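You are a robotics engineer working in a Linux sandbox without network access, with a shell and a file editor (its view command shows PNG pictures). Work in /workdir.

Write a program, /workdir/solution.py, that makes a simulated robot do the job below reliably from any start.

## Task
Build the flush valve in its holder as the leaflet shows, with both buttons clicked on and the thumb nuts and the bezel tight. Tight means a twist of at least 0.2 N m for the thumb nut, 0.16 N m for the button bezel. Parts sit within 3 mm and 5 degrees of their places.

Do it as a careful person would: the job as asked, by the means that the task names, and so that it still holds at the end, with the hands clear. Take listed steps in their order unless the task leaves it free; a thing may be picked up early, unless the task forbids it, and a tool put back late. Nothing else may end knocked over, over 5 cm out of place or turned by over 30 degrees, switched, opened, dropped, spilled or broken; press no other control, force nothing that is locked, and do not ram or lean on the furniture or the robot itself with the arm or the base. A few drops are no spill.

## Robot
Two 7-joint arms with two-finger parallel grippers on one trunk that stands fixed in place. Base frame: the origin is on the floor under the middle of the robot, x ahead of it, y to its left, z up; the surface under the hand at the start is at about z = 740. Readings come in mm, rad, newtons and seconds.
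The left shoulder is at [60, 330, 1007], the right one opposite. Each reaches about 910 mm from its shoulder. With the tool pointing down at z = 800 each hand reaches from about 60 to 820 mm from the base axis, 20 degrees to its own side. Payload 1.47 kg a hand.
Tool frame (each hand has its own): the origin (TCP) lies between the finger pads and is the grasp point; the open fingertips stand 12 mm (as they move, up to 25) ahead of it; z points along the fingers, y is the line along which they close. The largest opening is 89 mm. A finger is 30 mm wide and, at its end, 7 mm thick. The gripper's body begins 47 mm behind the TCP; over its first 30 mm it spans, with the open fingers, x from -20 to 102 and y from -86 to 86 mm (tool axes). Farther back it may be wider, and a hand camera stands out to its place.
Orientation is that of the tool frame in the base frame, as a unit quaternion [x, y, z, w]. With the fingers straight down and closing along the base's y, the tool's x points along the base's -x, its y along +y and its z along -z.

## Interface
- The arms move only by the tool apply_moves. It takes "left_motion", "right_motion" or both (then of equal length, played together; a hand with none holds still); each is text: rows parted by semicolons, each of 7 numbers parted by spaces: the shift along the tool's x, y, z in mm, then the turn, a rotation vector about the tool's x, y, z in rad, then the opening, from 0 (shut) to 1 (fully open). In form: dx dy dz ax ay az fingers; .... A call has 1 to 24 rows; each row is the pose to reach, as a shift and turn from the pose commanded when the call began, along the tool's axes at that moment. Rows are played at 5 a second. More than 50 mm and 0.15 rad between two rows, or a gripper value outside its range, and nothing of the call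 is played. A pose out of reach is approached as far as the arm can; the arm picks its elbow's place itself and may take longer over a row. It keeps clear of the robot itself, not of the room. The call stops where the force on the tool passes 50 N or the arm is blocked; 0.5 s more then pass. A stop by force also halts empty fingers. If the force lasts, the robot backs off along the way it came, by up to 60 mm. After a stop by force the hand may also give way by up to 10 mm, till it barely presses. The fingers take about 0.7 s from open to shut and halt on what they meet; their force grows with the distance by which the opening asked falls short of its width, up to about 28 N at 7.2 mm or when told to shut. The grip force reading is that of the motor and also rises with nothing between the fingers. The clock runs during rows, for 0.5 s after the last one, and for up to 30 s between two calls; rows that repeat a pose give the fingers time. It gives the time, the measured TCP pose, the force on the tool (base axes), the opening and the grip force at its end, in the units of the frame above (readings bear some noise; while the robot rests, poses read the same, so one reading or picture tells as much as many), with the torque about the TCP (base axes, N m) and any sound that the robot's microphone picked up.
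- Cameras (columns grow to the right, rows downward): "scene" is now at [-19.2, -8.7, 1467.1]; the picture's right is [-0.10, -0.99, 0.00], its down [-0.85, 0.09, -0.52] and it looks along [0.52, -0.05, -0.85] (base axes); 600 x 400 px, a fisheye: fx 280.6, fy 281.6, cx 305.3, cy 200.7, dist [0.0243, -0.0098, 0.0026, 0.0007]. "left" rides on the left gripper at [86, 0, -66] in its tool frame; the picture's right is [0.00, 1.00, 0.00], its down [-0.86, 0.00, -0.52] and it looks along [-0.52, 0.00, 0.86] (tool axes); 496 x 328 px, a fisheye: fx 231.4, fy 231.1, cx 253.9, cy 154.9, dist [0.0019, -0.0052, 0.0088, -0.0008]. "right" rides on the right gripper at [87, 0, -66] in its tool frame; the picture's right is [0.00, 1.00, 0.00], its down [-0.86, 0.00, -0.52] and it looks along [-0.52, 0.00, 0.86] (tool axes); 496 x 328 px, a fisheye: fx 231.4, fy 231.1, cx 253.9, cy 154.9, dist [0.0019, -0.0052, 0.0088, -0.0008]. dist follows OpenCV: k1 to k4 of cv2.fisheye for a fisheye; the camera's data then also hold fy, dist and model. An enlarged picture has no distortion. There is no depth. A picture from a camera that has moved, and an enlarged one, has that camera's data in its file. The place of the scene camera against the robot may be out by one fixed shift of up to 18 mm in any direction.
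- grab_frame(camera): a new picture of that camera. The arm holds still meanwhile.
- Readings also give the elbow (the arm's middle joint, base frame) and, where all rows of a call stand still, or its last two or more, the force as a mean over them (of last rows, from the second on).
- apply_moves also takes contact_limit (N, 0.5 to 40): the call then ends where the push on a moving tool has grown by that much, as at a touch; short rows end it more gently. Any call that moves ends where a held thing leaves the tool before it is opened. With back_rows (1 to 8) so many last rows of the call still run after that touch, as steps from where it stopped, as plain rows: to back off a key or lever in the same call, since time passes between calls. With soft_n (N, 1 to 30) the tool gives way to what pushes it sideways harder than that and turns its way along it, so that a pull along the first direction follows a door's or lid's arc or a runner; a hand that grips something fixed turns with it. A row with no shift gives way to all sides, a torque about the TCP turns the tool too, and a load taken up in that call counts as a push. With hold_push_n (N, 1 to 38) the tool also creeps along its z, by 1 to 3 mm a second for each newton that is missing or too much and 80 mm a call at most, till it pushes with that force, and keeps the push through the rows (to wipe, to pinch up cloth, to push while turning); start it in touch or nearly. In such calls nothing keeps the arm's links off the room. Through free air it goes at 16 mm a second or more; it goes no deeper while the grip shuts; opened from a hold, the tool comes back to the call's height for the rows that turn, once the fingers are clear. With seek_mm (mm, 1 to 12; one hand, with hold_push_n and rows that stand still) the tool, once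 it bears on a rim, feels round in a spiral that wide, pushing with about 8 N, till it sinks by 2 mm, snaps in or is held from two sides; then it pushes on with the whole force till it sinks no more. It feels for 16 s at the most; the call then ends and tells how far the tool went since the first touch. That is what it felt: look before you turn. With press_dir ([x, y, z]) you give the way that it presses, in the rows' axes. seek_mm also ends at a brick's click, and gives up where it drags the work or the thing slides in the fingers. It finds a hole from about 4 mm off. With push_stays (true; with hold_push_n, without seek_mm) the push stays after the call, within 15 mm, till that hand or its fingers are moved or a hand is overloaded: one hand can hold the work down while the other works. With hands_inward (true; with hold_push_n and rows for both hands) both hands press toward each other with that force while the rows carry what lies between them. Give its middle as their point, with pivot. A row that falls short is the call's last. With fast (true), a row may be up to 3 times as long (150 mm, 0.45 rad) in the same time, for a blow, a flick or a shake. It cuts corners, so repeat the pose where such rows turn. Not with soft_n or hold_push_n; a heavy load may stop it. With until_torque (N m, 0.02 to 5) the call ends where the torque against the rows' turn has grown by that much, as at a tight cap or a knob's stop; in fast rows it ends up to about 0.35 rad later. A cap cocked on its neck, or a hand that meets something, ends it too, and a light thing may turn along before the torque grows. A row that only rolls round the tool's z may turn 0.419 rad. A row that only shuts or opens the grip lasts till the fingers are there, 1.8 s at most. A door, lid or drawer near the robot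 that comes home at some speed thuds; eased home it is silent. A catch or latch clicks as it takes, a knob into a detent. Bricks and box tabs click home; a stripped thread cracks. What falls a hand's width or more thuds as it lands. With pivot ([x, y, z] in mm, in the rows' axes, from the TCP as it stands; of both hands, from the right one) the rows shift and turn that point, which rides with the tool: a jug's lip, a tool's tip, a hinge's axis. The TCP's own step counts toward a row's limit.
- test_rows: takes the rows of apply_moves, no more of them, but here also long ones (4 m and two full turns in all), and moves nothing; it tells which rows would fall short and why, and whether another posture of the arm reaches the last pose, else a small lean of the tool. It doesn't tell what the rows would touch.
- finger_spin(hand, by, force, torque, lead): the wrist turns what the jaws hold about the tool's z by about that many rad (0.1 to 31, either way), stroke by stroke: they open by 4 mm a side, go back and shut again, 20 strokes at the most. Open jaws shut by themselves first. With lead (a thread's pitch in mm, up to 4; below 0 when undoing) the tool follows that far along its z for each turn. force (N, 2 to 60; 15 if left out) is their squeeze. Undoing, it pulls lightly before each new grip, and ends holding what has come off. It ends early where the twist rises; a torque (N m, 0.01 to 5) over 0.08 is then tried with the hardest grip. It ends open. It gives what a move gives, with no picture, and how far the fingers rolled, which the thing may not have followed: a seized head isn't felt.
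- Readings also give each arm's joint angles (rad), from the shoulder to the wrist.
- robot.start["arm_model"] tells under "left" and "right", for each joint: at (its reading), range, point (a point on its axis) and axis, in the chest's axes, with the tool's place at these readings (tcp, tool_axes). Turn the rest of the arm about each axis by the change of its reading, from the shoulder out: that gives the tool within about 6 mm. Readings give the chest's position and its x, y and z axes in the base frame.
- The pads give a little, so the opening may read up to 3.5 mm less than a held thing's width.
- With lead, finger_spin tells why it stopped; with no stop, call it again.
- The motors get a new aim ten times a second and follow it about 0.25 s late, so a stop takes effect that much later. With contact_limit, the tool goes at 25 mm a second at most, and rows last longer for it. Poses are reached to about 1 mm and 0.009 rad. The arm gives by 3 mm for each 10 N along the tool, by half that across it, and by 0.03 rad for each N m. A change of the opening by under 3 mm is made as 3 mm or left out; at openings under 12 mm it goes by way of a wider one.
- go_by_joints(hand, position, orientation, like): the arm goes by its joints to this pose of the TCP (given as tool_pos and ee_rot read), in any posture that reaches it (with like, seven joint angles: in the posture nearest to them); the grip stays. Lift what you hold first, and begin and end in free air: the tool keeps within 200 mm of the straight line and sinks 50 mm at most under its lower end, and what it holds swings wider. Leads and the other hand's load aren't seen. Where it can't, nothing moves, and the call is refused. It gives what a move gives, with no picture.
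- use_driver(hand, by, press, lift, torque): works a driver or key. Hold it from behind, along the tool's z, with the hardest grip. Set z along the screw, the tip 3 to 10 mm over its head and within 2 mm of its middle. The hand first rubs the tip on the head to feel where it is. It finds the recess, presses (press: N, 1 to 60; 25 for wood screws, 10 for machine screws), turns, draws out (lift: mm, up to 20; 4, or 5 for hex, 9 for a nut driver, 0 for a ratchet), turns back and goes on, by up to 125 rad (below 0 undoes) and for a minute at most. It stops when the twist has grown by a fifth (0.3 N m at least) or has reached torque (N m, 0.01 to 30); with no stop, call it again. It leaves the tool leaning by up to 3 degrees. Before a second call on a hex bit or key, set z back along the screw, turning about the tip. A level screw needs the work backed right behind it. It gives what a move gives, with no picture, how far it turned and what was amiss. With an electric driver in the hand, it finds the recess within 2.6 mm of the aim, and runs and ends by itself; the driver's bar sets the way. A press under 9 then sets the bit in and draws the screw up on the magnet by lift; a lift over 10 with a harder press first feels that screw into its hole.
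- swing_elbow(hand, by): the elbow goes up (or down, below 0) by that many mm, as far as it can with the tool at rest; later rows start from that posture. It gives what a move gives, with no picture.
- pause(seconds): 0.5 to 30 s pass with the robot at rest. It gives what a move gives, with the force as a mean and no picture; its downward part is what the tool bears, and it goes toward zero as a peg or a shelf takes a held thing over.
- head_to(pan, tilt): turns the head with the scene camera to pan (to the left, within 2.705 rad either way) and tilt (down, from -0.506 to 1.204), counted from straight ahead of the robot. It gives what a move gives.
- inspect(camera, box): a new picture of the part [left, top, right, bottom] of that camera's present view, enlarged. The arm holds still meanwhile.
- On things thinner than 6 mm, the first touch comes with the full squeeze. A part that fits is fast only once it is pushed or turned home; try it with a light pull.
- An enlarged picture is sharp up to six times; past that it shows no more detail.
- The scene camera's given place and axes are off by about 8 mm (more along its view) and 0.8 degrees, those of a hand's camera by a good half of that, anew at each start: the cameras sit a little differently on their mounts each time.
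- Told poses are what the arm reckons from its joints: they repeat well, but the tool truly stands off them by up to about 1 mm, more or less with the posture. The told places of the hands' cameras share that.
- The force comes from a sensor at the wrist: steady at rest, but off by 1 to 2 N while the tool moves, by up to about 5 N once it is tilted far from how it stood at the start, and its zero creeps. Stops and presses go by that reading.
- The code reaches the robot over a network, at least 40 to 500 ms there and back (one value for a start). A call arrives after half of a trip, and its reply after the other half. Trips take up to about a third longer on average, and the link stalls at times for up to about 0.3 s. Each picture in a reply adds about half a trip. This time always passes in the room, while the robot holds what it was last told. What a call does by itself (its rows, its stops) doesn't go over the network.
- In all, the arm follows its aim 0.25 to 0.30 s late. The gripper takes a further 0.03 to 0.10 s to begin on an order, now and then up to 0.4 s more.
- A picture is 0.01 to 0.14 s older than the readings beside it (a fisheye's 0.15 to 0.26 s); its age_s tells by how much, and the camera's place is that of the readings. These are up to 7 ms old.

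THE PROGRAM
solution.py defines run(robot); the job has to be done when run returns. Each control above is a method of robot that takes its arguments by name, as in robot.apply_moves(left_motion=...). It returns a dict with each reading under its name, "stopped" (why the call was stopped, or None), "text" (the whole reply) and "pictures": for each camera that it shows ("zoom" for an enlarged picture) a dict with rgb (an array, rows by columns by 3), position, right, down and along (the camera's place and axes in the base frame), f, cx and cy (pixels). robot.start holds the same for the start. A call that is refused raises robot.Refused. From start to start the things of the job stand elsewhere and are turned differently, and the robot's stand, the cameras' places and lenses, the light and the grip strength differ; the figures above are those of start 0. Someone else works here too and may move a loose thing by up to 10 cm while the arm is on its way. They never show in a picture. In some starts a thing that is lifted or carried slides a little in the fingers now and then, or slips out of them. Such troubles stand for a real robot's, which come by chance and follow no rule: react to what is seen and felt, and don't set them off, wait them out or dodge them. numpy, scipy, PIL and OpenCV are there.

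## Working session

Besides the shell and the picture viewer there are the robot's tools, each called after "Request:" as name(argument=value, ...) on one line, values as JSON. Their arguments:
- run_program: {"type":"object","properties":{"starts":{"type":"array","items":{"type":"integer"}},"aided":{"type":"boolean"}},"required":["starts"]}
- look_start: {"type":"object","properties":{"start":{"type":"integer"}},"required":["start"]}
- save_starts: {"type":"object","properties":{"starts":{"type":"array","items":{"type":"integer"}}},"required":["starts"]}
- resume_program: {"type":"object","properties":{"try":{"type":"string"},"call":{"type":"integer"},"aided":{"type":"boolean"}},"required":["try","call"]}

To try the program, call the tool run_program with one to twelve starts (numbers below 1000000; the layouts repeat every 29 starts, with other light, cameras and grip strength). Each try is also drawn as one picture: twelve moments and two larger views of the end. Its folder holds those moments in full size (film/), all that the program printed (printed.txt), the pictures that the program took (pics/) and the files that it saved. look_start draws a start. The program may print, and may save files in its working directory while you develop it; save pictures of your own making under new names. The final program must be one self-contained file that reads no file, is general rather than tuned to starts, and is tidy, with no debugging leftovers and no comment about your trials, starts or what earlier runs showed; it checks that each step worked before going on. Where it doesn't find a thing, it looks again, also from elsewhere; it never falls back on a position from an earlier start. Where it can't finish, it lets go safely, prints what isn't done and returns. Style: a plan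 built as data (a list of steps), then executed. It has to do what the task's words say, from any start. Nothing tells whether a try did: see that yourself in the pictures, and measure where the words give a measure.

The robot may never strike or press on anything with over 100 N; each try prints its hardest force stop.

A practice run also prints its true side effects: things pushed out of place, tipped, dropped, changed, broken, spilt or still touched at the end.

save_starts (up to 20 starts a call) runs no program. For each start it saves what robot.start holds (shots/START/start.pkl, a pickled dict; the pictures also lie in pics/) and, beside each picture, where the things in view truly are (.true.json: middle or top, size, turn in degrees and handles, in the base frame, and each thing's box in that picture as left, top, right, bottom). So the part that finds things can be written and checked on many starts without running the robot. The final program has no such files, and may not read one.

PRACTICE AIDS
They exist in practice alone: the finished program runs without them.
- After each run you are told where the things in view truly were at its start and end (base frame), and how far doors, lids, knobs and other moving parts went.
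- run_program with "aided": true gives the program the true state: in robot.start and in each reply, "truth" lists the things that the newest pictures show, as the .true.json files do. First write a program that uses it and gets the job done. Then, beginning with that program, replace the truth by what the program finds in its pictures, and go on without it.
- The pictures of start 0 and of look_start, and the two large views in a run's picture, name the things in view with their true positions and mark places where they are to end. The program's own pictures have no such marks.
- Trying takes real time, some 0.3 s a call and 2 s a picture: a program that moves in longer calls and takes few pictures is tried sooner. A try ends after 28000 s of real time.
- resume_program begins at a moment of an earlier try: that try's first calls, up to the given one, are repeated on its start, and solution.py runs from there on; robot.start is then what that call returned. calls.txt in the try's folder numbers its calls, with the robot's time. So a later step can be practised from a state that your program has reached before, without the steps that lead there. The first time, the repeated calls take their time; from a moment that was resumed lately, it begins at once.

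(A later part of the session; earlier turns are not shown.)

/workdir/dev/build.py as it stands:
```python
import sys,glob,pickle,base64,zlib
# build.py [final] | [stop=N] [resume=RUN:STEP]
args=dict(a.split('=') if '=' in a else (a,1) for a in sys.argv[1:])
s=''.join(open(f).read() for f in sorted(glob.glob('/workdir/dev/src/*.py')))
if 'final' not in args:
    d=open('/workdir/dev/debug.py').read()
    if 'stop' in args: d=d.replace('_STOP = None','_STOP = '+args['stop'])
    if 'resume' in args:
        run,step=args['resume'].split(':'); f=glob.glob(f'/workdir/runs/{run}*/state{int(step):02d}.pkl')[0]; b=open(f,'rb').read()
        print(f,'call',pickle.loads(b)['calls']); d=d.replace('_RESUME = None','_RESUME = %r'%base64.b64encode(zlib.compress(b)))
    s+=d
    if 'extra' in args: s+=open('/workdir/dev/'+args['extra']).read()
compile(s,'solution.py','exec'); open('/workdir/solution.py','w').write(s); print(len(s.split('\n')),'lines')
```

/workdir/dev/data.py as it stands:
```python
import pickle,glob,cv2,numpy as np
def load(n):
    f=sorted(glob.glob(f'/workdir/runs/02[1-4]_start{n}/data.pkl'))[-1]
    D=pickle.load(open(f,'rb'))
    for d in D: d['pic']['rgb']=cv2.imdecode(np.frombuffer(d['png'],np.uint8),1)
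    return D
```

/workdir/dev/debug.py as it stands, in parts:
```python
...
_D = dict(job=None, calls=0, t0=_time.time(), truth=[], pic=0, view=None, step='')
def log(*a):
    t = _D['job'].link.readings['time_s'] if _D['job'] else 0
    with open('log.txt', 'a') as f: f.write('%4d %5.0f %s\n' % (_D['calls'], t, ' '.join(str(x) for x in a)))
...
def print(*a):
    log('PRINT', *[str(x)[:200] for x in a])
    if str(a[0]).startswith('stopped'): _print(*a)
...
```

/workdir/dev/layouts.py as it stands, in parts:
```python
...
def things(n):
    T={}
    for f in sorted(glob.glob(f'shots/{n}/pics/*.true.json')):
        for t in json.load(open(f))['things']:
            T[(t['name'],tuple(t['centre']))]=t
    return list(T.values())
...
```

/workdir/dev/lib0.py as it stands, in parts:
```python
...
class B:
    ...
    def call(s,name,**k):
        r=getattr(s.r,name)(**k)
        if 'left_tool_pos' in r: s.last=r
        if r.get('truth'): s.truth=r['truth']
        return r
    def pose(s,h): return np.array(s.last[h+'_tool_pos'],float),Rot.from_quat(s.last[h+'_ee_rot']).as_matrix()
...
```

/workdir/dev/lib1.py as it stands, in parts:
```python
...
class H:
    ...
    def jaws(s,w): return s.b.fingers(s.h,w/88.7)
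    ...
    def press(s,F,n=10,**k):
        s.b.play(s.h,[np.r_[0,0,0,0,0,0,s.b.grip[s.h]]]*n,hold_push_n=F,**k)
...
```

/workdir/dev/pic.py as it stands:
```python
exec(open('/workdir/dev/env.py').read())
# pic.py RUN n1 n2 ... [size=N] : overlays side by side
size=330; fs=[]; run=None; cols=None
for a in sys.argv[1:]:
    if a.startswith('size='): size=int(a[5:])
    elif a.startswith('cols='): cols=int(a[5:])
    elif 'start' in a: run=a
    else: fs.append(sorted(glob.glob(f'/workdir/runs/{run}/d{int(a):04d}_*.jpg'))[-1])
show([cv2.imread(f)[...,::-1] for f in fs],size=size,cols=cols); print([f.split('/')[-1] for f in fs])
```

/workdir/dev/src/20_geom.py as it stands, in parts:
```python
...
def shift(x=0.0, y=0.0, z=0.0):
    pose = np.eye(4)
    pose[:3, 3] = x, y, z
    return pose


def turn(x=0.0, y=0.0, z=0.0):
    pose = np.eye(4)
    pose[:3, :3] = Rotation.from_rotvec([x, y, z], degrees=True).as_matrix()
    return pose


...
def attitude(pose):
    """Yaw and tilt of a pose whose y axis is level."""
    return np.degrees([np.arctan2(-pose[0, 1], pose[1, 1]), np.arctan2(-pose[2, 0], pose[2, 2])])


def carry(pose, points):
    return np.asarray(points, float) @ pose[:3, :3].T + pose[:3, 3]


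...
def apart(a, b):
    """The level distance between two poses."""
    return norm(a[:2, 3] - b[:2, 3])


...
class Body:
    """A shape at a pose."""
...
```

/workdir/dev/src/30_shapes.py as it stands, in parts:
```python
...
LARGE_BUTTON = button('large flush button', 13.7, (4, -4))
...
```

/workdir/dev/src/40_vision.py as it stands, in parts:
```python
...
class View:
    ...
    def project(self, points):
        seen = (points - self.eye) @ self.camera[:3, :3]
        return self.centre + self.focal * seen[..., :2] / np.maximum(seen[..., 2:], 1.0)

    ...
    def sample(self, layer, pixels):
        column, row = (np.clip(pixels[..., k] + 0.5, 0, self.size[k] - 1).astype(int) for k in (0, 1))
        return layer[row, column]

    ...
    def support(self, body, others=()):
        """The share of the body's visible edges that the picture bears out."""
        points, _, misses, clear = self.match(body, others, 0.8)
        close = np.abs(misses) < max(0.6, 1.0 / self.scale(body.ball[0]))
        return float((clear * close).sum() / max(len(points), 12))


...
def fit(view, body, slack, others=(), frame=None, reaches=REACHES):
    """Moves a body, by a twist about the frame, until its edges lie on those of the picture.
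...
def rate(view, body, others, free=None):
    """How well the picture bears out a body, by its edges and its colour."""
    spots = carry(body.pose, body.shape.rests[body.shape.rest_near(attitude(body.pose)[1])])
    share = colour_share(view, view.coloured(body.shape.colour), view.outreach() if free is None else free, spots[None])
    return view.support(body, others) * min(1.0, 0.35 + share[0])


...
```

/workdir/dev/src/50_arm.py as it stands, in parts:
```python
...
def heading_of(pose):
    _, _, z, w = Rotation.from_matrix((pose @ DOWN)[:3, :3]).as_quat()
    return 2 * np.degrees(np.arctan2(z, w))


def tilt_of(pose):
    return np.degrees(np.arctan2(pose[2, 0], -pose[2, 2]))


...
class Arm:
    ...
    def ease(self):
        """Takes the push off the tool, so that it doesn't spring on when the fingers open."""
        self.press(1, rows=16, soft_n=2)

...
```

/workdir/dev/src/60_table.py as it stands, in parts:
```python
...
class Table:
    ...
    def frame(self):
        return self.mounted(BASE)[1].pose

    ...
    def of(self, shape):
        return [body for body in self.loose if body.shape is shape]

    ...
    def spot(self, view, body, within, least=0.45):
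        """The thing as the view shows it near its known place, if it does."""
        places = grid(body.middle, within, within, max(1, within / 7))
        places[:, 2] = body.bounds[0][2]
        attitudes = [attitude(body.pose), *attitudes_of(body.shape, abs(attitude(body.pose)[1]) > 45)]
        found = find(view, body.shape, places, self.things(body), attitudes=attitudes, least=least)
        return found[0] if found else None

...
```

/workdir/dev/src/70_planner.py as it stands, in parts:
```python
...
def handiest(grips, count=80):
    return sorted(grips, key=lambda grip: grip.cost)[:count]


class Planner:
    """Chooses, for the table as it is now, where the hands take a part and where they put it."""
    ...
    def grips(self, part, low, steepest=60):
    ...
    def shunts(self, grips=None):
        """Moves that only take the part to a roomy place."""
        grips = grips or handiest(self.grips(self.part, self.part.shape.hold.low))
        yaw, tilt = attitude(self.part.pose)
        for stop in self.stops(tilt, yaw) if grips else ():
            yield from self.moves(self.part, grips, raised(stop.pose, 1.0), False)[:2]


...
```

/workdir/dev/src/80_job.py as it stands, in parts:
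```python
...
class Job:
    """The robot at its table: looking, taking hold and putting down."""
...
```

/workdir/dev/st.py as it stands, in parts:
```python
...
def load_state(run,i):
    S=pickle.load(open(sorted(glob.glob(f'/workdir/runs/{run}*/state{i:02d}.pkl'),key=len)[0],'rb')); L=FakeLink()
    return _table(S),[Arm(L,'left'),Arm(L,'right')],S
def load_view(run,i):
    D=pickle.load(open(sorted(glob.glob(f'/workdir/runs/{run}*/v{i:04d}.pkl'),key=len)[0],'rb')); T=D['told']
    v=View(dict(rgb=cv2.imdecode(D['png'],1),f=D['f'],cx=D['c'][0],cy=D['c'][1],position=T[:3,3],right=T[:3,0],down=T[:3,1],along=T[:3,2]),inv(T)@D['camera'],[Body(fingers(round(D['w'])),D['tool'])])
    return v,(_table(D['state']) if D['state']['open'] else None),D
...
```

Request:
resume_program(try="030_start5", call=219, aided=true)

```text
start 5: the program ran to its end; ended at 313 s after 29 calls; force stops 0; side effects: flush spacer0 is still touched; picture: runs/031_start5/film.png
truly, at the start (base frame, mm): valve seal middle [531.0, 480.0, 748.0], turned 168.0 degrees; overflow tube middle [494.0, 259.0, 789.0], turned -74.0 degrees; large float middle [413.0, 441.0, 753.0], turned 0.0 degrees; float collar middle [632.0, 472.0, 747.0], turned 88.0 degrees; small float middle [606.0, 348.0, 751.0], turned 124.0 degrees; float collar middle [759.0, 368.0, 747.0], turned 62.0 degrees; column spacer middle [506.0, -106.0, 790.0], turned -65.0 degrees; push rod middle [565.0, -166.0, 763.0], turned -90.0 degrees; column spacer middle [656.0, -251.0, 790.0], turned 121.0 degrees; push rod middle [565.0, -214.0, 763.0], turned -90.0 degrees; valve bridge middle [466.0, 55.0, 755.0], turned -62.0 degrees; thumb nut middle [831.0, -113.0, 747.0], turned -80.0 degrees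; thumb nut middle [731.0, 215.0, 747.0], turned -119.0 degrees; small flush button middle [511.0, -266.0, 749.0], turned 20.0 degrees; large flush button middle [454.0, -235.0, 752.0], turned -82.0 degrees; button bezel middle [728.0, 12.0, 756.0], turned -116.0 degrees
truly, at the end (base frame, mm): valve seal middle [594.0, 100.0, 790.0], turned 84.0 degrees; overflow tube middle [595.0, 100.0, 835.0], turned -88.0 degrees; large float middle [593.0, 100.0, 805.0], turned -40.0 degrees; float collar middle [632.0, 472.0, 747.0], turned 88.0 degrees; small float middle [606.0, 348.0, 751.0], turned 124.0 degrees; float collar middle [593.0, 99.0, 826.0], turned 32.0 degrees; column spacer middle [507.0, -103.0, 791.0], turned -65.0 degrees; push rod middle [565.0, -166.0, 763.0], turned -90.0 degrees; column spacer middle [656.0, -251.0, 790.0], turned 121.0 degrees; push rod middle [565.0, -214.0, 763.0], turned -90.0 degrees; valve bridge middle [466.0, 55.0, 755.0], turned -62.0 degrees; thumb nut middle [831.0, -113.0, 747.0], turned -80.0 degrees; thumb nut middle [731.0, 215.0, 747.0], turned -119.0 degrees; small flush button middle [511.0, -266.0, 749.0], turned 20.0 degrees; large flush button middle [454.0, -235.0, 752.0], turned -82.0 degrees; button bezel middle [728.0, 12.0, 756.0], turned -116.0 degrees
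```

```bash
cd /workdir; cut -c11-170 runs/031_start5/log.txt; ls runs/031_start5/pics | tail -4
```

```text
 [591.4  97.7 913.5] [-0.2, 0.1, 0.1] [-0.03, -0.03, 0.03] [('overfl', [595.0, 100.0, 835.0], 0), ('float ', [593.0, 99.0, 826.0], 0)]
 [591.3  97.6 911.2] [-0.4, 0.1, 0.0] [-0.03, -0.07, 0.02] [('overfl', [595.0, 100.0, 835.0], 0), ('float ', [593.0, 99.0, 826.0], 0)]
 [591.8  98.2 907.9] [-0.1, -0.1, 0.3] [0.0, 0.0, 0.03] [('overfl', [595.0, 100.0, 835.0], 0), ('float ', [593.0, 99.0, 826.0], 0)]
 [590.6  98.4 904.7] [-0.1, 0.1, 0.2] [-0.01, -0.01, 0.04] [('overfl', [595.0, 100.0, 835.0], 0), ('float ', [593.0, 99.0, 826.0], 0)]
 [590.9  98.2 901.4] [-0.4, 0.1, 0.2] [-0.03, -0.05, 0.02] [('overfl', [595.0, 100.0, 835.0], 0), ('float ', [593.0, 99.0, 826.0], 0)]
 [591.3  98.1 899.3] [-0.3, 0.2, 0.3] [-0.04, -0.03, 0.03] [('overfl', [595.0, 100.0, 835.0], 0), ('float ', [593.0, 99.0, 826.0], 0)]
 [591.2  97.9 895.3] [0.0, 0.0, 0.2] [-0.01, 0.01, 0.04] [('overfl', [595.0, 100.0, 835.0], 0), ('float ', [593.0, 99.0, 826.0], 0)]
 [591.2  98.  892.8] [-0.2, 0.0, 0.0] [0.0, -0.03, 0.04] [('overfl', [595.0, 100.0, 835.0], 0), ('float ', [593.0, 99.0, 826.0], 0)]
 [590.9  98.4 889.2] [0.0, 0.0, 0.3] [-0.01, 0.01, 0.04] [('overfl', [595.0, 100.0, 835.0], 0), ('float ', [593.0, 99.0, 826.0], 0)]
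 [590.9  98.2 887.3] [-0.2, -0.1, 0.2] [0.01, -0.02, 0.04] [('overfl', [595.0, 100.0, 835.0], 0), ('float ', [593.0, 99.0, 826.0], 0)]
 [591.3  97.9 884.3] [-0.2, 0.4, 0.5] [-0.07, -0.01, 0.02] [('overfl', [595.0, 100.0, 835.0], 0), ('float ', [593.0, 99.0, 826.0], 0)]
 [591.4  98.1 880.9] [0.1, 0.0, 0.5] [0.0, 0.03, 0.05] [('overfl', [595.0, 100.0, 835.0], 0), ('float ', [593.0, 99.0, 826.0], 0)]
 [590.8  98.  877.2] [-0.3, -0.2, 0.0] [0.01, -0.05, 0.03] [('overfl', [595.0, 100.0, 835.0], 0), ('float ', [593.0, 99.0, 826.0], 0)]
 [591.3  98.4 875.1] [-0.4, -0.3, 0.1] [0.03, -0.06, 0.04] [('overfl', [595.0, 100.0, 835.0], 0), ('float ', [593.0, 99.0, 826.0], 0)]
 [591.5  98.1 871.6] [-0.4, 0.5, 0.3] [-0.08, -0.06, 0.01] [('overfl', [595.0, 100.0, 835.0], 0), ('float ', [593.0, 99.0, 826.0], 0)]
 [591.8  99.1 868.4] [-0.1, 0.1, 0.3] [-0.03, -0.02, 0.03] [('overfl', [595.0, 100.0, 835.0], 0), ('float ', [593.0, 99.0, 826.0], 0)]
 [591.4  98.  866.1] [0.1, 0.4, -0.1] [-0.06, 0.0, 0.02] [('overfl', [595.0, 100.0, 835.0], 0), ('float ', [593.0, 99.0, 826.0], 0)]
 [591.2  98.2 862.5] [0.1, 0.2, -0.1] [-0.03, 0.0, 0.03] [('overfl', [595.0, 100.0, 835.0], 0), ('float ', [593.0, 99.0, 826.0], 0)]
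 [591.   98.2 860. ] [0.5, -0.2, 0.3] [0.01, 0.08, 0.05] [('overfl', [595.0, 100.0, 835.0], 0), ('float ', [593.0, 99.0, 826.0], 0)]
 [590.9  98.  856.7] [-0.2, 0.3, 0.2] [-0.04, -0.04, 0.03] [('overfl', [595.0, 100.0, 835.0], 0), ('float ', [593.0, 99.0, 826.0], 0)]
 [591.1  98.9 853.4] [0.4, 0.1, 0.1] [-0.02, 0.06, 0.04] [('overfl', [595.0, 100.0, 835.0], 0), ('float ', [593.0, 99.0, 826.0], 0)]
 [591.4  98.1 850.4] [0.2, -0.2, 0.2] [0.01, 0.03, 0.05] [('overfl', [595.0, 100.0, 835.0], 0), ('float ', [593.0, 99.0, 826.0], 0)]
 [591.1  98.1 847.3] [-0.2, 0.4, 0.2] [-0.06, -0.02, 0.02] [('overfl', [595.0, 100.0, 835.0], 0), ('float ', [593.0, 99.0, 826.0], 0)]
279_zoom.json
279_zoom.png
283_zoom.json
283_zoom.png
```

```bash
cd /workdir; cat > dev/x2.py <<'E'

def run(robot):
    r = robot.grab_frame(camera='left'); r2 = robot.grab_frame(camera='right')
    robot.start['pictures'] = dict(left=r['pictures']['left'], right=r2['pictures']['right'])
    job = Job(robot, Counter()); arm = min(job.arms, key=lambda a: a.pose[2, 3]); arm.asked = arm.opening - 8; s = arm.side
    def rep(tag):
        R = job.link.readings; job.link.call('grab_frame', camera=s)
        log(tag, arm.pose[:3, 3], R[s + '_contact_force'], R[s + '_ft_torque'], [(t['name'][:6], t['centre'], t['tilt']) for t in _D['truth'] if t['centre'][2] > 810])
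    rep('start')
    for k in range(2):
        arm.press(8, rows=3, seek_mm=3, press_dir=(arm.pose[:3, :3].T @ [0, 0, -1]).tolist()); rep('seek')
        arm.ease(); rep('ease')
    arm.jaws(arm.opening + 10); job.link.call('pause', seconds=1); rep('open')
E
python dev/build.py extra=x2.py
```

```text
1954 lines
```

Request:
resume_program(try="030_start5", call=221, aided=true)

```text
start 5: the program ran to its end; ended at 339 s after 14 calls; force stops 0; side effects: none; picture: runs/032_start5/film.png
truly, at the start (base frame, mm): valve seal middle [531.0, 480.0, 748.0], turned 168.0 degrees; overflow tube middle [494.0, 259.0, 789.0], turned -74.0 degrees; large float middle [413.0, 441.0, 753.0], turned 0.0 degrees; float collar middle [632.0, 472.0, 747.0], turned 88.0 degrees; small float middle [606.0, 348.0, 751.0], turned 124.0 degrees; float collar middle [759.0, 368.0, 747.0], turned 62.0 degrees; column spacer middle [506.0, -106.0, 790.0], turned -65.0 degrees; push rod middle [565.0, -166.0, 763.0], turned -90.0 degrees; column spacer middle [656.0, -251.0, 790.0], turned 121.0 degrees; push rod middle [565.0, -214.0, 763.0], turned -90.0 degrees; valve bridge middle [466.0, 55.0, 755.0], turned -62.0 degrees; thumb nut middle [831.0, -113.0, 747.0], turned -80.0 degrees; thumb nut middle [731.0, 215.0, 747.0], turned -119.0 degrees; small flush button middle [511.0, -266.0, 749.0], turned 20.0 degrees; large flush button middle [454.0, -235.0, 752.0], turned -82.0 degrees; button bezel middle [728.0, 12.0, 756.0], turned -116.0 degrees
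truly, at the end (base frame, mm): valve seal middle [593.0, 99.0, 790.0], turned 84.0 degrees; overflow tube middle [593.0, 99.0, 835.0], turned -84.0 degrees; large float middle [593.0, 98.0, 805.0], turned -35.0 degrees; float collar middle [632.0, 472.0, 747.0], turned 88.0 degrees; small float middle [606.0, 348.0, 751.0], turned 124.0 degrees; float collar middle [592.0, 99.0, 825.0], turned 36.0 degrees; column spacer middle [506.0, -106.0, 790.0], turned -65.0 degrees; push rod middle [565.0, -166.0, 763.0], turned -90.0 degrees; column spacer middle [656.0, -251.0, 790.0], turned 121.0 degrees; push rod middle [565.0, -214.0, 763.0], turned -90.0 degrees; valve bridge middle [466.0, 55.0, 755.0], turned -62.0 degrees; thumb nut middle [831.0, -113.0, 747.0], turned -80.0 degrees; thumb nut middle [731.0, 215.0, 747.0], turned -119.0 degrees; small flush button middle [511.0, -266.0, 749.0], turned 20.0 degrees; large flush button middle [454.0, -235.0, 752.0], turned -82.0 degrees; button bezel middle [728.0, 12.0, 756.0], turned -116.0 degrees
```

Request:
resume_program(try="030_start3", call=327, aided=true)

```text
start 3: the program ran to its end; ended at 482 s after 14 calls; force stops 0; side effects: none; picture: runs/033_start3/film.png
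truly, at the start (base frame, mm): valve seal middle [428.0, 431.0, 748.0], turned 40.0 degrees; overflow tube middle [660.0, 176.0, 789.0], turned 142.0 degrees; large float middle [561.0, 539.0, 753.0], turned 163.0 degrees; float collar middle [423.0, 113.0, 747.0], turned 140.0 degrees; small float middle [602.0, 428.0, 751.0], turned 108.0 degrees; float collar middle [627.0, 265.0, 747.0], turned -5.0 degrees; column spacer middle [795.0, -112.0, 790.0], turned -12.0 degrees; push rod middle [515.0, -116.0, 763.0], turned -90.0 degrees; column spacer middle [690.0, 64.0, 790.0], turned 80.0 degrees; push rod middle [515.0, -164.0, 763.0], turned -90.0 degrees; valve bridge middle [430.0, 258.0, 755.0], turned -90.0 degrees; thumb nut middle [735.0, -255.0, 747.0], turned 47.0 degrees; thumb nut middle [365.0, 204.0, 747.0], turned -45.0 degrees; small flush button middle [396.0, -81.0, 749.0], turned 152.0 degrees; large flush button middle [587.0, -2.0, 752.0], turned 21.0 degrees; button bezel middle [509.0, -245.0, 756.0], turned -175.0 degrees
truly, at the end (base frame, mm): valve seal middle [545.0, 151.0, 790.0], turned -6.0 degrees; overflow tube middle [545.0, 150.0, 835.0], turned 138.0 degrees; large float middle [546.0, 150.0, 805.0], turned 116.0 degrees; float collar middle [546.0, 151.0, 825.0], turned 140.0 degrees; small float middle [545.0, 150.0, 844.0], turned 77.0 degrees; float collar middle [545.0, 150.0, 862.0], turned -18.0 degrees; column spacer middle [544.0, 79.0, 826.0], turned 23.0 degrees; push rod middle [515.0, -116.0, 763.0], turned -90.0 degrees; column spacer middle [546.0, 213.0, 826.0], turned 107.0 degrees; push rod middle [515.0, -164.0, 763.0], turned -90.0 degrees; valve bridge middle [430.0, 258.0, 755.0], turned -90.0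 degrees; thumb nut middle [735.0, -255.0, 747.0], turned 47.0 degrees; thumb nut middle [365.0, 204.0, 747.0], turned -45.0 degrees; small flush button middle [396.0, -81.0, 749.0], turned 152.0 degrees; large flush button middle [587.0, -2.0, 752.0], turned 21.0 degrees; button bezel middle [509.0, -245.0, 756.0], turned -175.0 degrees
```

```bash
cd /workdir; cut -c11-420 runs/032*/log.txt runs/033*/log.txt | sed "s/'press_dir.*}//"
```

```text
 start [591.4  98.1 858.8] [-0.2, -0.1, 0.0] [0.02, 0.01, 0.04] [('overfl', [595.0, 100.0, 835.0], 0), ('float ', [596.0, 100.0, 837.0], 0)]
     apply_moves {'hold_push_n': 8, 'seek_mm': 3,  | [590.9, 97.0, 854.1] F [0.9, -0.4, 7.1] w 38.0  []
 seek [590.9  97.  854.1] [0.9, -0.4, 7.1] [0.02, 0.01, 0.11] [('overfl', [595.0, 99.0, 835.0], 0), ('float ', [595.0, 99.0, 833.0], 10)]
 ease [589.5  97.6 854.1] [0.6, 0.1, 0.7] [-0.02, -0.07, 0.02] [('overfl', [593.0, 99.0, 835.0], 0), ('float ', [593.0, 99.0, 833.0], 10)]
     apply_moves {'hold_push_n': 8, 'seek_mm': 3,  | [588.5, 96.7, 852.4] F [7.0, -0.8, 6.5] w 37.6  []
 seek [588.5  96.7 852.4] [7.0, -0.8, 6.5] [-0.07, -0.23, -0.16] [('overfl', [592.0, 98.0, 835.0], 1), ('float ', [592.0, 98.0, 833.0], 9)]
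 ease [589.2  97.2 851.4] [1.8, 0.4, 0.7] [-0.09, -0.04, 0.02] [('overfl', [592.0, 99.0, 835.0], 0), ('float ', [592.0, 99.0, 832.0], 6)]
 open [589.1  97.  851.1] [-0.3, 0.4, -0.3] [-0.06, -0.06, 0.01] [('overfl', [593.0, 99.0, 835.0], 0), ('float ', [592.0, 99.0, 825.0], 0)]
 start [543.5  76.6 896.9] [0.0, 0.1, -0.5] [-0.06, 0.0, 0.0] [('overfl', [546.0, 151.0, 835.0], 0), ('float ', [546.0, 151.0, 826.0], 0), ('small ', [546.0, 150.0, 844.0], 0), ('float ', [546.0, 151.0, 863.0], 0), ('column', [546.0, 79.0, 837.0], 1), ('column', [546.0, 213.0, 826.0], 0)]
     apply_moves {'hold_push_n': 8, 'seek_mm': 3,  | [542.5, 75.6, 886.1] F [0.1, 0.7, 0.6] w 25.6 stopped in row 3 (right hand): it sank and bears again, or is held from two sides; the commanded pose is now the measured one []
 seek [542.5  75.6 886.1] [0.1, 0.7, 0.6] [-0.12, 0.03, -0.01] [('overfl', [546.0, 150.0, 835.0], 0), ('float ', [546.0, 151.0, 826.0], 0), ('small ', [546.0, 150.0, 844.0], 0), ('float ', [546.0, 151.0, 863.0], 0), ('column', [545.0, 79.0, 826.0], 0), ('column', [546.0, 212.0, 826.0], 0)]
 ease [542.6  75.6 886.1] [0.2, 0.8, 0.5] [-0.13, 0.0, -0.02] [('overfl', [546.0, 150.0, 835.0], 0), ('float ', [546.0, 151.0, 826.0], 0), ('small ', [546.0, 150.0, 844.0], 0), ('float ', [546.0, 151.0, 863.0], 0), ('column', [545.0, 79.0, 826.0], 0), ('column', [546.0, 212.0, 826.0], 0)]
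     apply_moves {'hold_push_n': 8, 'seek_mm': 3,  | [541.3, 76.7, 881.8] F [1.4, -0.5, 6.0] w 25.2  []
 seek [541.3  76.7 881.8] [1.4, -0.5, 6.0] [-0.11, -0.17, -0.03] [('overfl', [545.0, 150.0, 835.0], 0), ('float ', [546.0, 151.0, 825.0], 0), ('small ', [545.0, 150.0, 844.0], 0), ('float ', [545.0, 151.0, 862.0], 0), ('column', [544.0, 79.0, 826.0], 0), ('column', [546.0, 213.0, 826.0], 0)]
 ease [541.1  76.3 881.9] [1.1, 0.6, 0.4] [-0.1, -0.04, -0.02] [('overfl', [545.0, 150.0, 835.0], 0), ('float ', [546.0, 151.0, 826.0], 0), ('small ', [545.0, 150.0, 844.0], 0), ('float ', [545.0, 150.0, 863.0], 0), ('column', [543.0, 79.0, 826.0], 0), ('column', [546.0, 213.0, 826.0], 0)]
 open [540.7  76.4 881.7] [0.1, 0.7, -0.2] [-0.09, 0.0, -0.02] [('overfl', [545.0, 150.0, 835.0], 0), ('float ', [546.0, 151.0, 825.0], 0), ('small ', [545.0, 150.0, 844.0], 0), ('float ', [545.0, 150.0, 862.0], 0), ('column', [544.0, 79.0, 826.0], 0), ('column', [546.0, 213.0, 826.0], 0)]
```

```bash
cd /workdir; awk '($1>=44 && $1<=45) || ($1>=572 && $1<=577)' runs/030_start4/log.txt | cut -c1-220; cat > /tmp/p1.py <<'E'
exec(open('/workdir/dev/st.py').read())
for i in (1,10,17):
    t,arms,S=load_state('030_start4',i)
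    part=t.of(LARGE_BUTTON)[0]; print(i,part.middle-t.frame[:3,3],attitude(part.pose),[(b.shape.name,(b.middle-part.middle)[:2].round()) for b in t.loose if 0<apart(b.pose,part.pose)<170])
    for th in (False,True):
        P=Planner(arms,t,part,th); g=handiest(P.grips(part,12))
        print('  ',th,len(g),[(x.arm.side[0],round(heading_of(x.tool)),round(tilt_of(x.tool)),round(x.width),round(x.cost,1)) for x in g[:6]], len(list(islice(P.shunts(),5))))
E
python /tmp/p1.py; python dev/pic.py 030_start4 577 size=600
```

```text
  44    87 STEP 1 make room about the holder real 98
  44    87 PRINT no move large flush button
  44    87 PRINT done: make room about the holder
  45    91 STEP 2 push the seal onto its seat real 103
 572  1086 STEP 17 put the large button on its rod real 2416
 572  1086 PRINT no move large flush button
 577  1092   refresh large flush button [590.5 -84.1 749. ] rot[-69.4  69.2  69.4] r0.66 truth [590.0, -84.0, 752.0] y-107.0 t0 z740.0
 577  1092 PRINT no move large flush button
1 [  -5.58 -131.05   12.  ] [-107.01    0.  ] [('valve bridge', array([-108.,  121.])), ('thumb nut', array([-71.,   1.])), ('rod rack', array([ -23., -154.])), ('push rod', array([ -24., -130.])), ('column spacer', array([128.,  34.])), ('button bezel', array([121., -52.]))]
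   False 0 [] 0
   True 0 [] 0
10 [  -3.27 -131.46   12.  ] [-106.37   -0.  ] [('valve bridge', array([-108.,  123.])), ('thumb nut', array([-71.,   2.])), ('button bezel', array([121., -52.])), ('rod rack', array([ -25., -153.])), ('push rod', array([ -26., -129.]))]
   False 0 [] 0
   True 0 [] 0
17 [  -8.42 -132.6    12.  ] [-107.97   -0.  ] [('button bezel', array([123., -53.])), ('rod rack', array([ -24., -154.]))]
   False 0 [] 0
   True 0 [] 0
['d0577_refresh.jpg']
```

View /tmp/t.png

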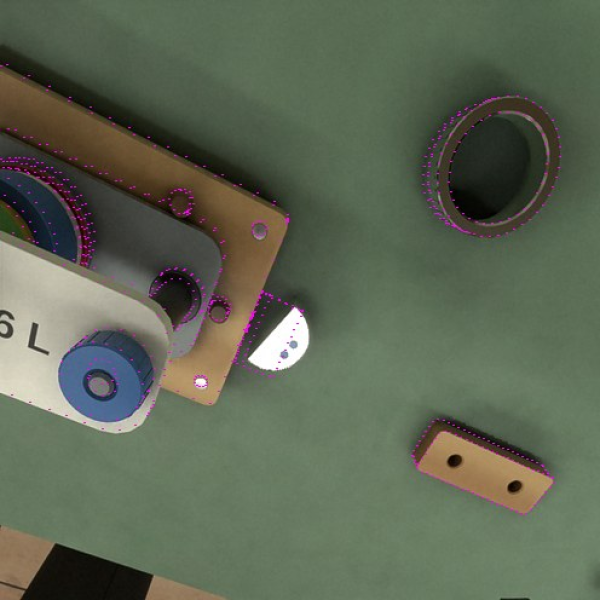

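```bash
cd /workdir; ls shots | tr '\n' ' '; cat /tmp/t8.py 2>/dev/null; cat dev/layouts.py | head -40
```

```text
0 1 10 11 12 13 14 15 16 17 18 19 2 3 4 5 6 7 8 9 # offline planner check on the true layouts
exec(open('/workdir/dev/tune.py').read().split("if __name__")[0])
from layouts import things
class FakeLink:
    def __init__(s,n): s.readings=pickle.load(open(f'/workdir/shots/{n}/start.pkl','rb'))
for n in map(int,sys.argv[1:]) if sys.argv[1:] else range(20):
    T=things(n); Bs=[t['centre'][:2] for t in T if 'base' in t['name']]; C=np.array(Bs[0]) if Bs else holder_xy(T); L=FakeLink(n); arms=[Arm(L,'left'),Arm(L,'right')]
    plan=make_plan(); tb=Table(Counter([RACK]+[s.shape for s in plan if isinstance(s,Fit)]))
    H=shift(*C,TABLE); tb.block=Body(BLOCK,H); tb.built[FOOTING]=Body(BASE,H)
    tb.loose=[true_body(t) for t in T if t['name'] in SH]+[Body(RACK,shift(*(C-[30,285]),TABLE))]
    c=tb.cells; tb.open=((c[:,0]>C[0]-225)&(c[:,0]<C[0]+400)&(abs(c[:,1]-C[1])<750)).reshape(151,-1)
    tb.clutter=[Body(Shape('c',[Prism(box(C[0]+255,C[0]+600,C[1]-20,C[1]+400),0,270)]),shift(z=TABLE))]
    out=[]; t0=time.time()
    for st in plan:
        if not isinstance(st,Fit): continue
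        if not tb.of(st.shape): out.append('?'); continue
        part=min(tb.of(st.shape),key=lambda b:apart(b.pose,H@st.place)); s=''
        for k in range(4):
            m=next(Planner(arms,tb,part).options(st),None) or next(Planner(arms,tb,part,True).options(st),None)
            if m is None:
                s+='NONE '+st.shape.name; P=Planner(arms,tb,part); print(part.origin-[*C,TABLE],attitude(part.pose),[(b.shape.name,(b.origin-part.origin)[:2].round()) for b in tb.loose if apart(b.pose,part.pose)<150])
                for h in range(0,360,90 if part.shape.period else 45):
                    print(h,[(t,round(max(a.spare(T_) for a in arms)),round(clearance(arms[0].skin(T_,part.shape.hold.width+7),P.obstacles))) for t in (-30,-20,0,15,30,45,60) for T_ in [tool_pose(part.middle,attitude(part.pose)[0]+h,t)@shift(z=-20)]])
                break
            s+='%s%d'%(m.grip.arm.side[0].upper(),round(tilt_of(m.grip.tool)))+'x'*int(abs(m.grip.width-part.shape.hold.width)>1)+('(%.0f)'%m.cost if m.cost>5 else '')
            if m.final: break
            s+='>'; new=part.moved(raised(m.goal,-1)); tb.swap(part,new); part=new
        out.append(s); tb.swap(part); tb.built[st]=Body(st.shape,H@st.place@shift(z=-7.5*(st.shape is NUT)-(st.shape is LARGE_BUTTON)))
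    print(n,C,' '.join(out),'%.0fs'%(time.time()-t0),flush=True)
import json,glob,numpy as np,cv2
def things(n):
    T={}
    for f in sorted(glob.glob(f'shots/{n}/pics/*.true.json')):
        for t in json.load(open(f))['things']:
            T[(t['name'],tuple(t['centre']))]=t
    return list(T.values())
if __name__=='__main__':
    ims=[]
    col={'seal':(0,0,255),'tube':(255,255,255),'large float':(255,100,0),'small float':(0,255,0),'collar':(0,255,255),'spacer':(0,0,0),'rod':(0,128,255),'bridge':(255,255,255),'nut':(255,0,0),'button':(200,0,200),'base':(100,100,100),'leaflet':(255,255,0)}
    for n in range(20):
        im=np.full((190,330,3),90,np.uint8); T=things(n)
        P=lambda x,y:(int(165-y/4.2),int(190-(x-260)/4.2))
        for t in T:
            c=[v for k,v in col.items() if k in t['name']]; c=c[0] if c else (180,180,180)
            a=np.radians(t['yaw']); R=np.array([[np.cos(a),-np.sin(a)],[np.sin(a),np.cos(a)]])
            sx,sy=t['size'][:2]
            if abs(sx-sy)<1: cv2.circle(im,P(*t['centre'][:2]),int(sx/8.4),c,-1)
            else: cv2.fillPoly(im,[np.array([P(*(t['centre'][:2]+R@[i*sx/2,j*sy/2])) for i,j in((1,1),(1,-1),(-1,-1),(-1,1))])],c)
        for s in(1,-1): cv2.circle(im,P(60,330*s),int(715/4.2),(140,140,140),1)
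        cv2.putText(im,str(n),(3,12),0,0.45,(0,255,255),1); im[0]=0; im[:,0]=0; ims.append(im)
        print(n,len(T),[(t['name'][6:],t['centre'][:2],t['yaw'],t['size']) for t in T if 'leaflet' in t['name']],[t['centre'][:2] for t in T if 'base' in t['name']])
    cv2.imwrite('/tmp/t.png',np.vstack([np.hstack(ims[i:i+4]) for i in range(0,20,4)]))
```

```bash
cd /workdir; cat > /tmp/p2.py <<'E'
exec(open('/workdir/dev/st.py').read())
v,t,D=load_view('030_start4',577)
b=t.of(LARGE_BUTTON)[0]; o=t.things(b); print(b.origin,attitude(b.pose))
tb=Body(LARGE_BUTTON,shift(589.3,-86.3,740)@turn(z=-107)); f=fit(v,tb,(6,6,0,0,0,12),o); print(f.origin,attitude(f.pose),v.support(f,o),rate(v,f,o))
sp=carry(f.pose,f.shape.rests[0]); print(v.sample(v.tints,v.project(sp)), v.sample(v.rgb,v.project(sp))[:3])
r=t.spot(v,b,14); print(r.origin,attitude(r.pose),r.rating,v.support(r,o))
E
python /tmp/p2.py; cat dev/tune.py
```

```text
[588.83 -85.94 740.  ] [-107.97   -0.  ]
[589.35 -85.86 740.  ] [-105.74    0.  ] 0.6409363150596619 0.6409363150596619
[[0.17 0.15 0.96]
 [0.17 0.15 0.96]
 [0.17 0.14 0.96]
 [0.17 0.15 0.96]
 [0.17 0.15 0.96]
 [0.17 0.15 0.96]
 [0.17 0.15 0.96]
 [0.17 0.15 0.96]
 [0.17 0.14 0.96]
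 [0.17 0.14 0.96]
 [0.17 0.15 0.96]
 [0.17 0.15 0.96]] [[255 255 255]
 [255 255 255]
 [253 253 252]]
[590.7  -84.08 749.  ] [90.26 90.  ] 0.639597475528717 0.639597475528717
exec(open('/workdir/dev/env.py').read())
from data import load
import pickle,collections
cal=pickle.load(open('/tmp/cal.pkl','rb'))
SH={s.name:s for s in (SEAL,TUBE,LARGE_FLOAT,SMALL_FLOAT,COLLAR,NUT,SPACER,BRIDGE,ROD,LARGE_BUTTON,SMALL_BUTTON,BEZEL)}
def true_body(t):
    s=SH[t['name']]; x,y,_=t['centre']; z=t['foot_top_z'][0]
    if s is BRIDGE: return Body(s,shift(x,y,z)@turn(z=t['yaw']+90))
    if s is LARGE_BUTTON: return Body(s,shift(x,y,z)@turn(z=t['yaw'])@shift(2.5,0,0))
    if s is SMALL_BUTTON and t['tilt']>45: return Body(s,shift(x,y,TABLE+9)@turn(z=t['yaw']+180)@turn(y=90)@shift(0,0,-12))
    if s is SMALL_BUTTON: return Body(s,shift(x,y,z)@turn(z=t['yaw']+180)@shift(-.5,0,0))
    return Body(s,shift(x,y,z))
def groups(body,eye):
    own=carry(inv(body.pose),eye); L=[('mark%d'%i,m) for i,m in enumerate(body.shape.marks)]
    for i,p in enumerate(body.shape.prisms):
        e=p.edges(own); L+=[('p%d low'%i,e[0]),('p%d top'%i,e[1])]+[('p%d side'%i,x) for x in e[2:]]
    return L
def analyse(pairs,label):
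    G=collections.defaultdict(list)
    for v,b,others in pairs:
        P,W,m,c=v.match(b,others,1.3); own=carry(inv(b.pose),P); Wo=W@b.pose[:3,:3]; eye=carry(inv(b.pose),v.eye)
        for name,(pts,dirs) in groups(b,v.eye):
            d=norm(own[:,None]-pts[None],axis=-1); i=np.where(d.min(1)<1e-4)[0]; j=d.argmin(1)[i]
            if 'side' in name:
                pr=b.shape.prisms[int(name[1:name.index(' ')])]; out=unit(np.c_[pts[j,:2]-pr.polygon.mean(0),np.zeros(len(j))])
            else: out=np.c_[dirs[j,1],-dirs[j,0],np.zeros(len(j))]
            near=(out*(eye-own[i])).sum(1)>0
            for k,o,nr in zip(i,out,near): G[name].append((Wo[k]@o,Wo[k,2],m[k],c[k],nr))
    print(label)
    for name,g in G.items():
        g=np.array(g); s=''
        for tag,sel in(('far',g[:,4]==0),('near',g[:,4]==1)):
            h=g[sel&(g[:,3]>0.5)]
            if len(h)>8: r=h[:,2]*np.sign(h[:,0]); s+=' %s %+.2f(sd %.2f cl %.2f)'%(tag,np.median(r),1.48*np.median(abs(r-np.median(r))),g[sel,3].mean())
        h=g[g[:,3]>0.5]
        if len(h)>12:
            w=np.ones(len(h))
            for _ in range(8):
                x=np.linalg.solve(h[:,:2].T@(h[:,:2]*w[:,None])+np.diag([.01,.3]),h[:,:2].T@(h[:,2]*w)); w=1/(1+((h[:,2]-h[:,:2]@x)/.2)**2)
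            print('   %-9s n%5d dr %+.2f dz %+.2f'%(name,len(g),*x),s)
def hover_views():
    for n in STARTS:
        D=load(n); T=all_truth(D)
        for d in D:
            if d['cam']=='scene' or (n,d['cam']) in((2,'right'),(13,'right'),(5,'left')): continue
            yield n,d,T,View(d['pic'],cal[n,d['cam']][0],[Body(fingers(round(d['w'])),quat_pose(*d['pose']))]),Body(HOLDER,cal[n,d['cam']][1])
if __name__=='__main__':
    S=collections.defaultdict(list); E=collections.defaultdict(list)
    for n,d,T,v,H in hover_views():
        if d['tag']=='holder': S['holder'].append((v,fit(v,H,(2,2,2,.3,.3,.3)),[])); continue
        B=[true_body(t) for t in T if t['name'] in SH]; R=Body(RACK,shift(*(holder_xy(T)-[30,285]),TABLE))
        for b in B+[R]:
            if (b.shape.name==d['tag'] or b is R and d['tag']=='push rod') and v.inside(v.project(b.corners),10).all() and norm(v.project(b.origin)-248)<140:
                o=[x for x in B+[H,R] if x is not b]; f=fit(v,b,others=o); S[b.shape.name].append((v,f,o))
                e=f.origin-b.origin; u=unit(b.origin[:2]-v.eye[:2]); E[b.shape.name].append([e[:2]@u,np.cross([*u,0],e)[2],untwist(inv(b.pose)@f.pose)[3:]@b.pose[2,:3],v.support(f,o)])
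    for k in (sys.argv[1:] or S):
        e=np.array(E.get(k,[[0]*4])); analyse(S[k],'%s n=%d err(radial,tang,yaw,sup) mean %s sd %s minsup %.2f'%(k,len(S[k]),e.mean(0),e.std(0),e[:,3].min()))
```

```bash
cd /workdir; grep -h "seat" runs/030_start{13,3,4}/log.txt | grep -E " r0\.[0-6]" | cut -c1-170; python dev/pic.py 030_start13 537 189 501 845 030_start3 548 size=320
```

```text
 117   171   seat -0.1 overflow tube [594.4 -48.8 786. ] rot[-0.   0.   0.1] r0.69 truth [595.0, -48.0, 836.0] y52.0 t1 z786.0
 189   258   seat 1.0 float collar [594.  -50.1 818. ] rot[ 0.  -0.   0.1] r0.43 truth [596.0, -48.0, 826.0] y76.0 t1 z818.0
 501   985   seat 2.4 thumb nut [ 598.2 -120.9  885. ] rot[0.  0.  0.1] r0.52 truth [595.0, -123.0, 892.0] y58.0 t0 z885.0
 845  1369   seat 1.0 button bezel [597.5 -49.  901. ] rot[-0.  -0.   0.1] r0.47 truth [595.0, -50.0, 918.0] y156.0 t0 z901.0
 851  1374   seat 0.5 button bezel [597.6 -49.1 901. ] rot[ 0.  -0.   0.1] r0.49 truth [595.0, -50.0, 918.0] y156.0 t0 z901.0
 548   809   seat 1.3 thumb nut [545.6 210.6 892.5] rot[-0.  -0.   1.7] r0.59 truth [546.0, 212.0, 900.0] y-59.0 t0 z892.0
['d0537_seat.jpg', 'd0189_seat.jpg', 'd0501_seat.jpg', 'd0845_seat.jpg', 'd0548_seat.jpg']
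```

View /tmp/t.png

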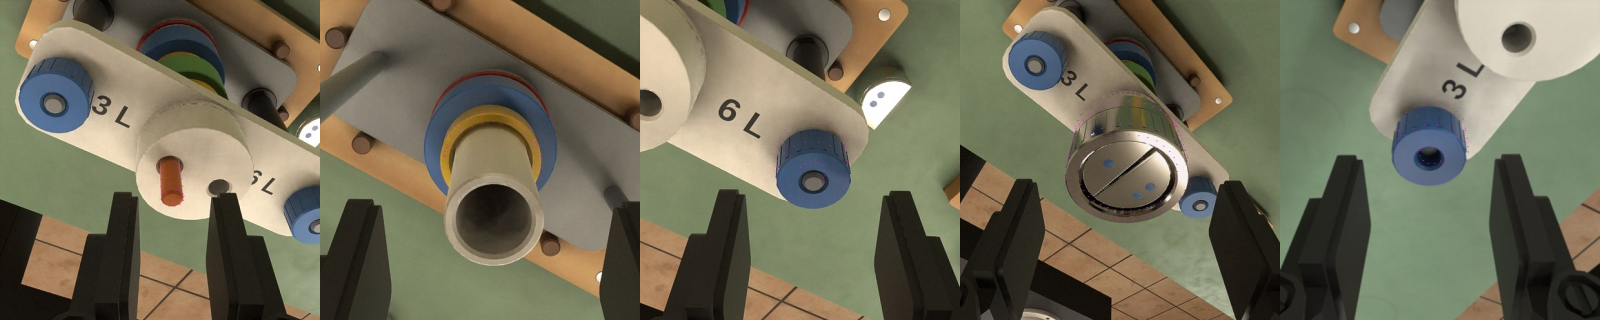

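```bash
cd /workdir; for s in 13 4; do grep -hE "sight|holder \[|TAKE" runs/030_start$s/log.txt | cut -c1-110 | sed 's/valve //; s/ *sight//; s/^ *[0-9]* *[0-9]* //' | tr '\n' ' ' | sed 's/TAKE/\nTAKE/g' | cut -c1-230; echo; done
```

```text
holder [596.1 -55.4 740. ] [-0.3 -0. ] [array([  0.2,   0.6, -14.2,  -0. ,  -0. ,  -0. ]), array([- 
TAKE L0 base [596.1 -50.4 828. ] yaw 0.1 sup 0.89 base [595. -50. 828.] yaw 0.1 sup 0.88 
TAKE L0 base [594.9 -50.2 828. ] yaw 0.2 sup 0.93 base [594.5 -49.3 828. ] yaw 0.1 sup 0.93 
TAKE L0 overflow tube [595.  -47.2 884. ] yaw 0.2 sup 0.62 overflow tube [594.8 -47.4 884. ] yaw 0.2 sup 0.52 
TAKE R15 overflow tube [596.7 -47.7 884. ] yaw 0.2 sup 0.83 overflow tube [596.6 -47.6 884. ] yaw 0.2 sup 0.74 
TAKE R0 overflow tube [596.8 -47.8 884. ] yaw 0.2 sup 0.82 overflow tube [596.  -47.7 884. ] yaw 0.1 sup 0.62 
TAKE L0 
TAKE L0 overflow tube [596.3 -47.3 884. ] yaw 0.1 sup 0.84 overflow tube [596.2 -47.7 884. ] yaw 0.1 sup 0.71 
TAKE R0 base [594.4  12.5 900.5] yaw 0.1 sup 0.86 base [595.9  12.1 900.5] yaw 0.1 sup 0.78 
TAKE R15 base [ 596.  -122.1  900.5] yaw -0.2 sup 0.58 base [ 595.6 -121.7  900.5] yaw -0.2 sup 0.85 
TAKE L0 base [596.9 -54.6 900.5] yaw 0.2 sup 0.91 base [596.5 -54.2 900.5] yaw 0.2 sup 0.88 
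TAKE R0 base [596.3  13.1 900.5] yaw -0.4 sup 0.77 base [596.7  12.4 900.5] yaw -0.4 sup 0.85 
TAKE R0 base [ 595.8 -121.6  900.5] yaw -0.0 sup 0.88 base [ 596.9 -121.6  900.5] yaw 0.1 sup 0.63 
TAKE R0 bridge [595.3 -39.  907. ] yaw -0.1 sup 0.95 bridge [595.3 -38.8 907. ] yaw -0.1 sup 0.93 
TAKE R0 bridge [595.6 -61.8 907. ] yaw -0.2 sup 0.95 bridge [595.6 -61.7 907. ] yaw -0.1 sup 0.97 
TAKE R-20> 
TAKE R-20> 
TAKE R-20> 
TAKE R0 bridge [595.3 -62.1 926. ] yaw -0.4 sup 0.89 bridge [595.2 -62.3 926. ] yaw -0.4 sup 0.95 
TAKE R0> 
TAKE L60> 
TAKE R0 bridge [595.7 -37.4 931. ] yaw -0.3 sup 0.89 bridge [595.7 -37.2 931. ] yaw -0.3 sup 0.81 
TAKE R0 bridge [595.6 -49.9 931. ] yaw -0.4 sup 0.92 bridge [595.  -50.2 931. ] yaw -0.4 sup 0.95 

holder [596.   46.4 740. ] [ 0.4 -0. ] [array([ 3. ,  2.2, -4.4, -0.6, -0.1, -0.2]), array([ 4.3, - 
TAKE L0 base [596.   51.4 828. ] yaw 0.5 sup 0.92 base [595.6  51.2 828. ] yaw 0.4 sup 0.88 
TAKE L0 base [595.7  51.  828. ] yaw 0.4 sup 0.95 base [594.9  51.2 828. ] yaw 0.4 sup 0.95 
TAKE L0 overflow tube [594.7  51.6 884. ] yaw 0.4 sup 0.88 overflow tube [594.7  51.6 884. ] yaw 0.4 sup 0.95 
TAKE L0 overflow tube [595.1  51.2 884. ] yaw 0.4 sup 0.87 overflow tube [595.2  51.1 884. ] yaw 0.4 sup 0.96 
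TAKE R0 overflow tube [594.7  50.5 884. ] yaw 0.4 sup 0.98 overflow tube [594.7  50.4 884. ] yaw 0.4 sup 1.00 
TAKE L0 
TAKE R0 overflow tube [594.7  50.4 884. ] yaw 0.4 sup 0.91 overflow tube [595.1  50.4 884. ] yaw 0.4 sup 0.96 
TAKE R15 base [594.3 113.2 900.5] yaw 0.2 sup 0.83 base [595.4 112.1 900.5] yaw 0.2 sup 0.84 
TAKE R0 base [595.6 -22.2 900.5] yaw 0.0 sup 0.88 base [595.  -22.  900.5] yaw 0.0 sup 0.67 
TAKE R0 base [594.   44.8 900.5] yaw 0.5 sup 0.30 base [592.3  44.6 900.5] yaw 0.8 sup 0.47 
TAKE L0 base [593.1 112.3 900.5] yaw 1.5 sup 0.46 base [594.1 112.  900.5] yaw 1.4 sup 0.73 
TAKE R0 base [598.6 -22.6 900.5] yaw 0.9 sup 0.54 base [598.5 -21.9 900.5] yaw 0.8 sup 0.78 
TAKE R0 bridge [594.2  62.5 907. ] yaw 0.6 sup 0.98 bridge [594.3  62.5 907. ] yaw 0.6 sup 0.94 
TAKE R0 bridge [594.5  38.7 907. ] yaw 0.4 sup 0.96 bridge [594.4  38.7 907. ] yaw 0.4 sup 0.96 
TAKE R0> 
```

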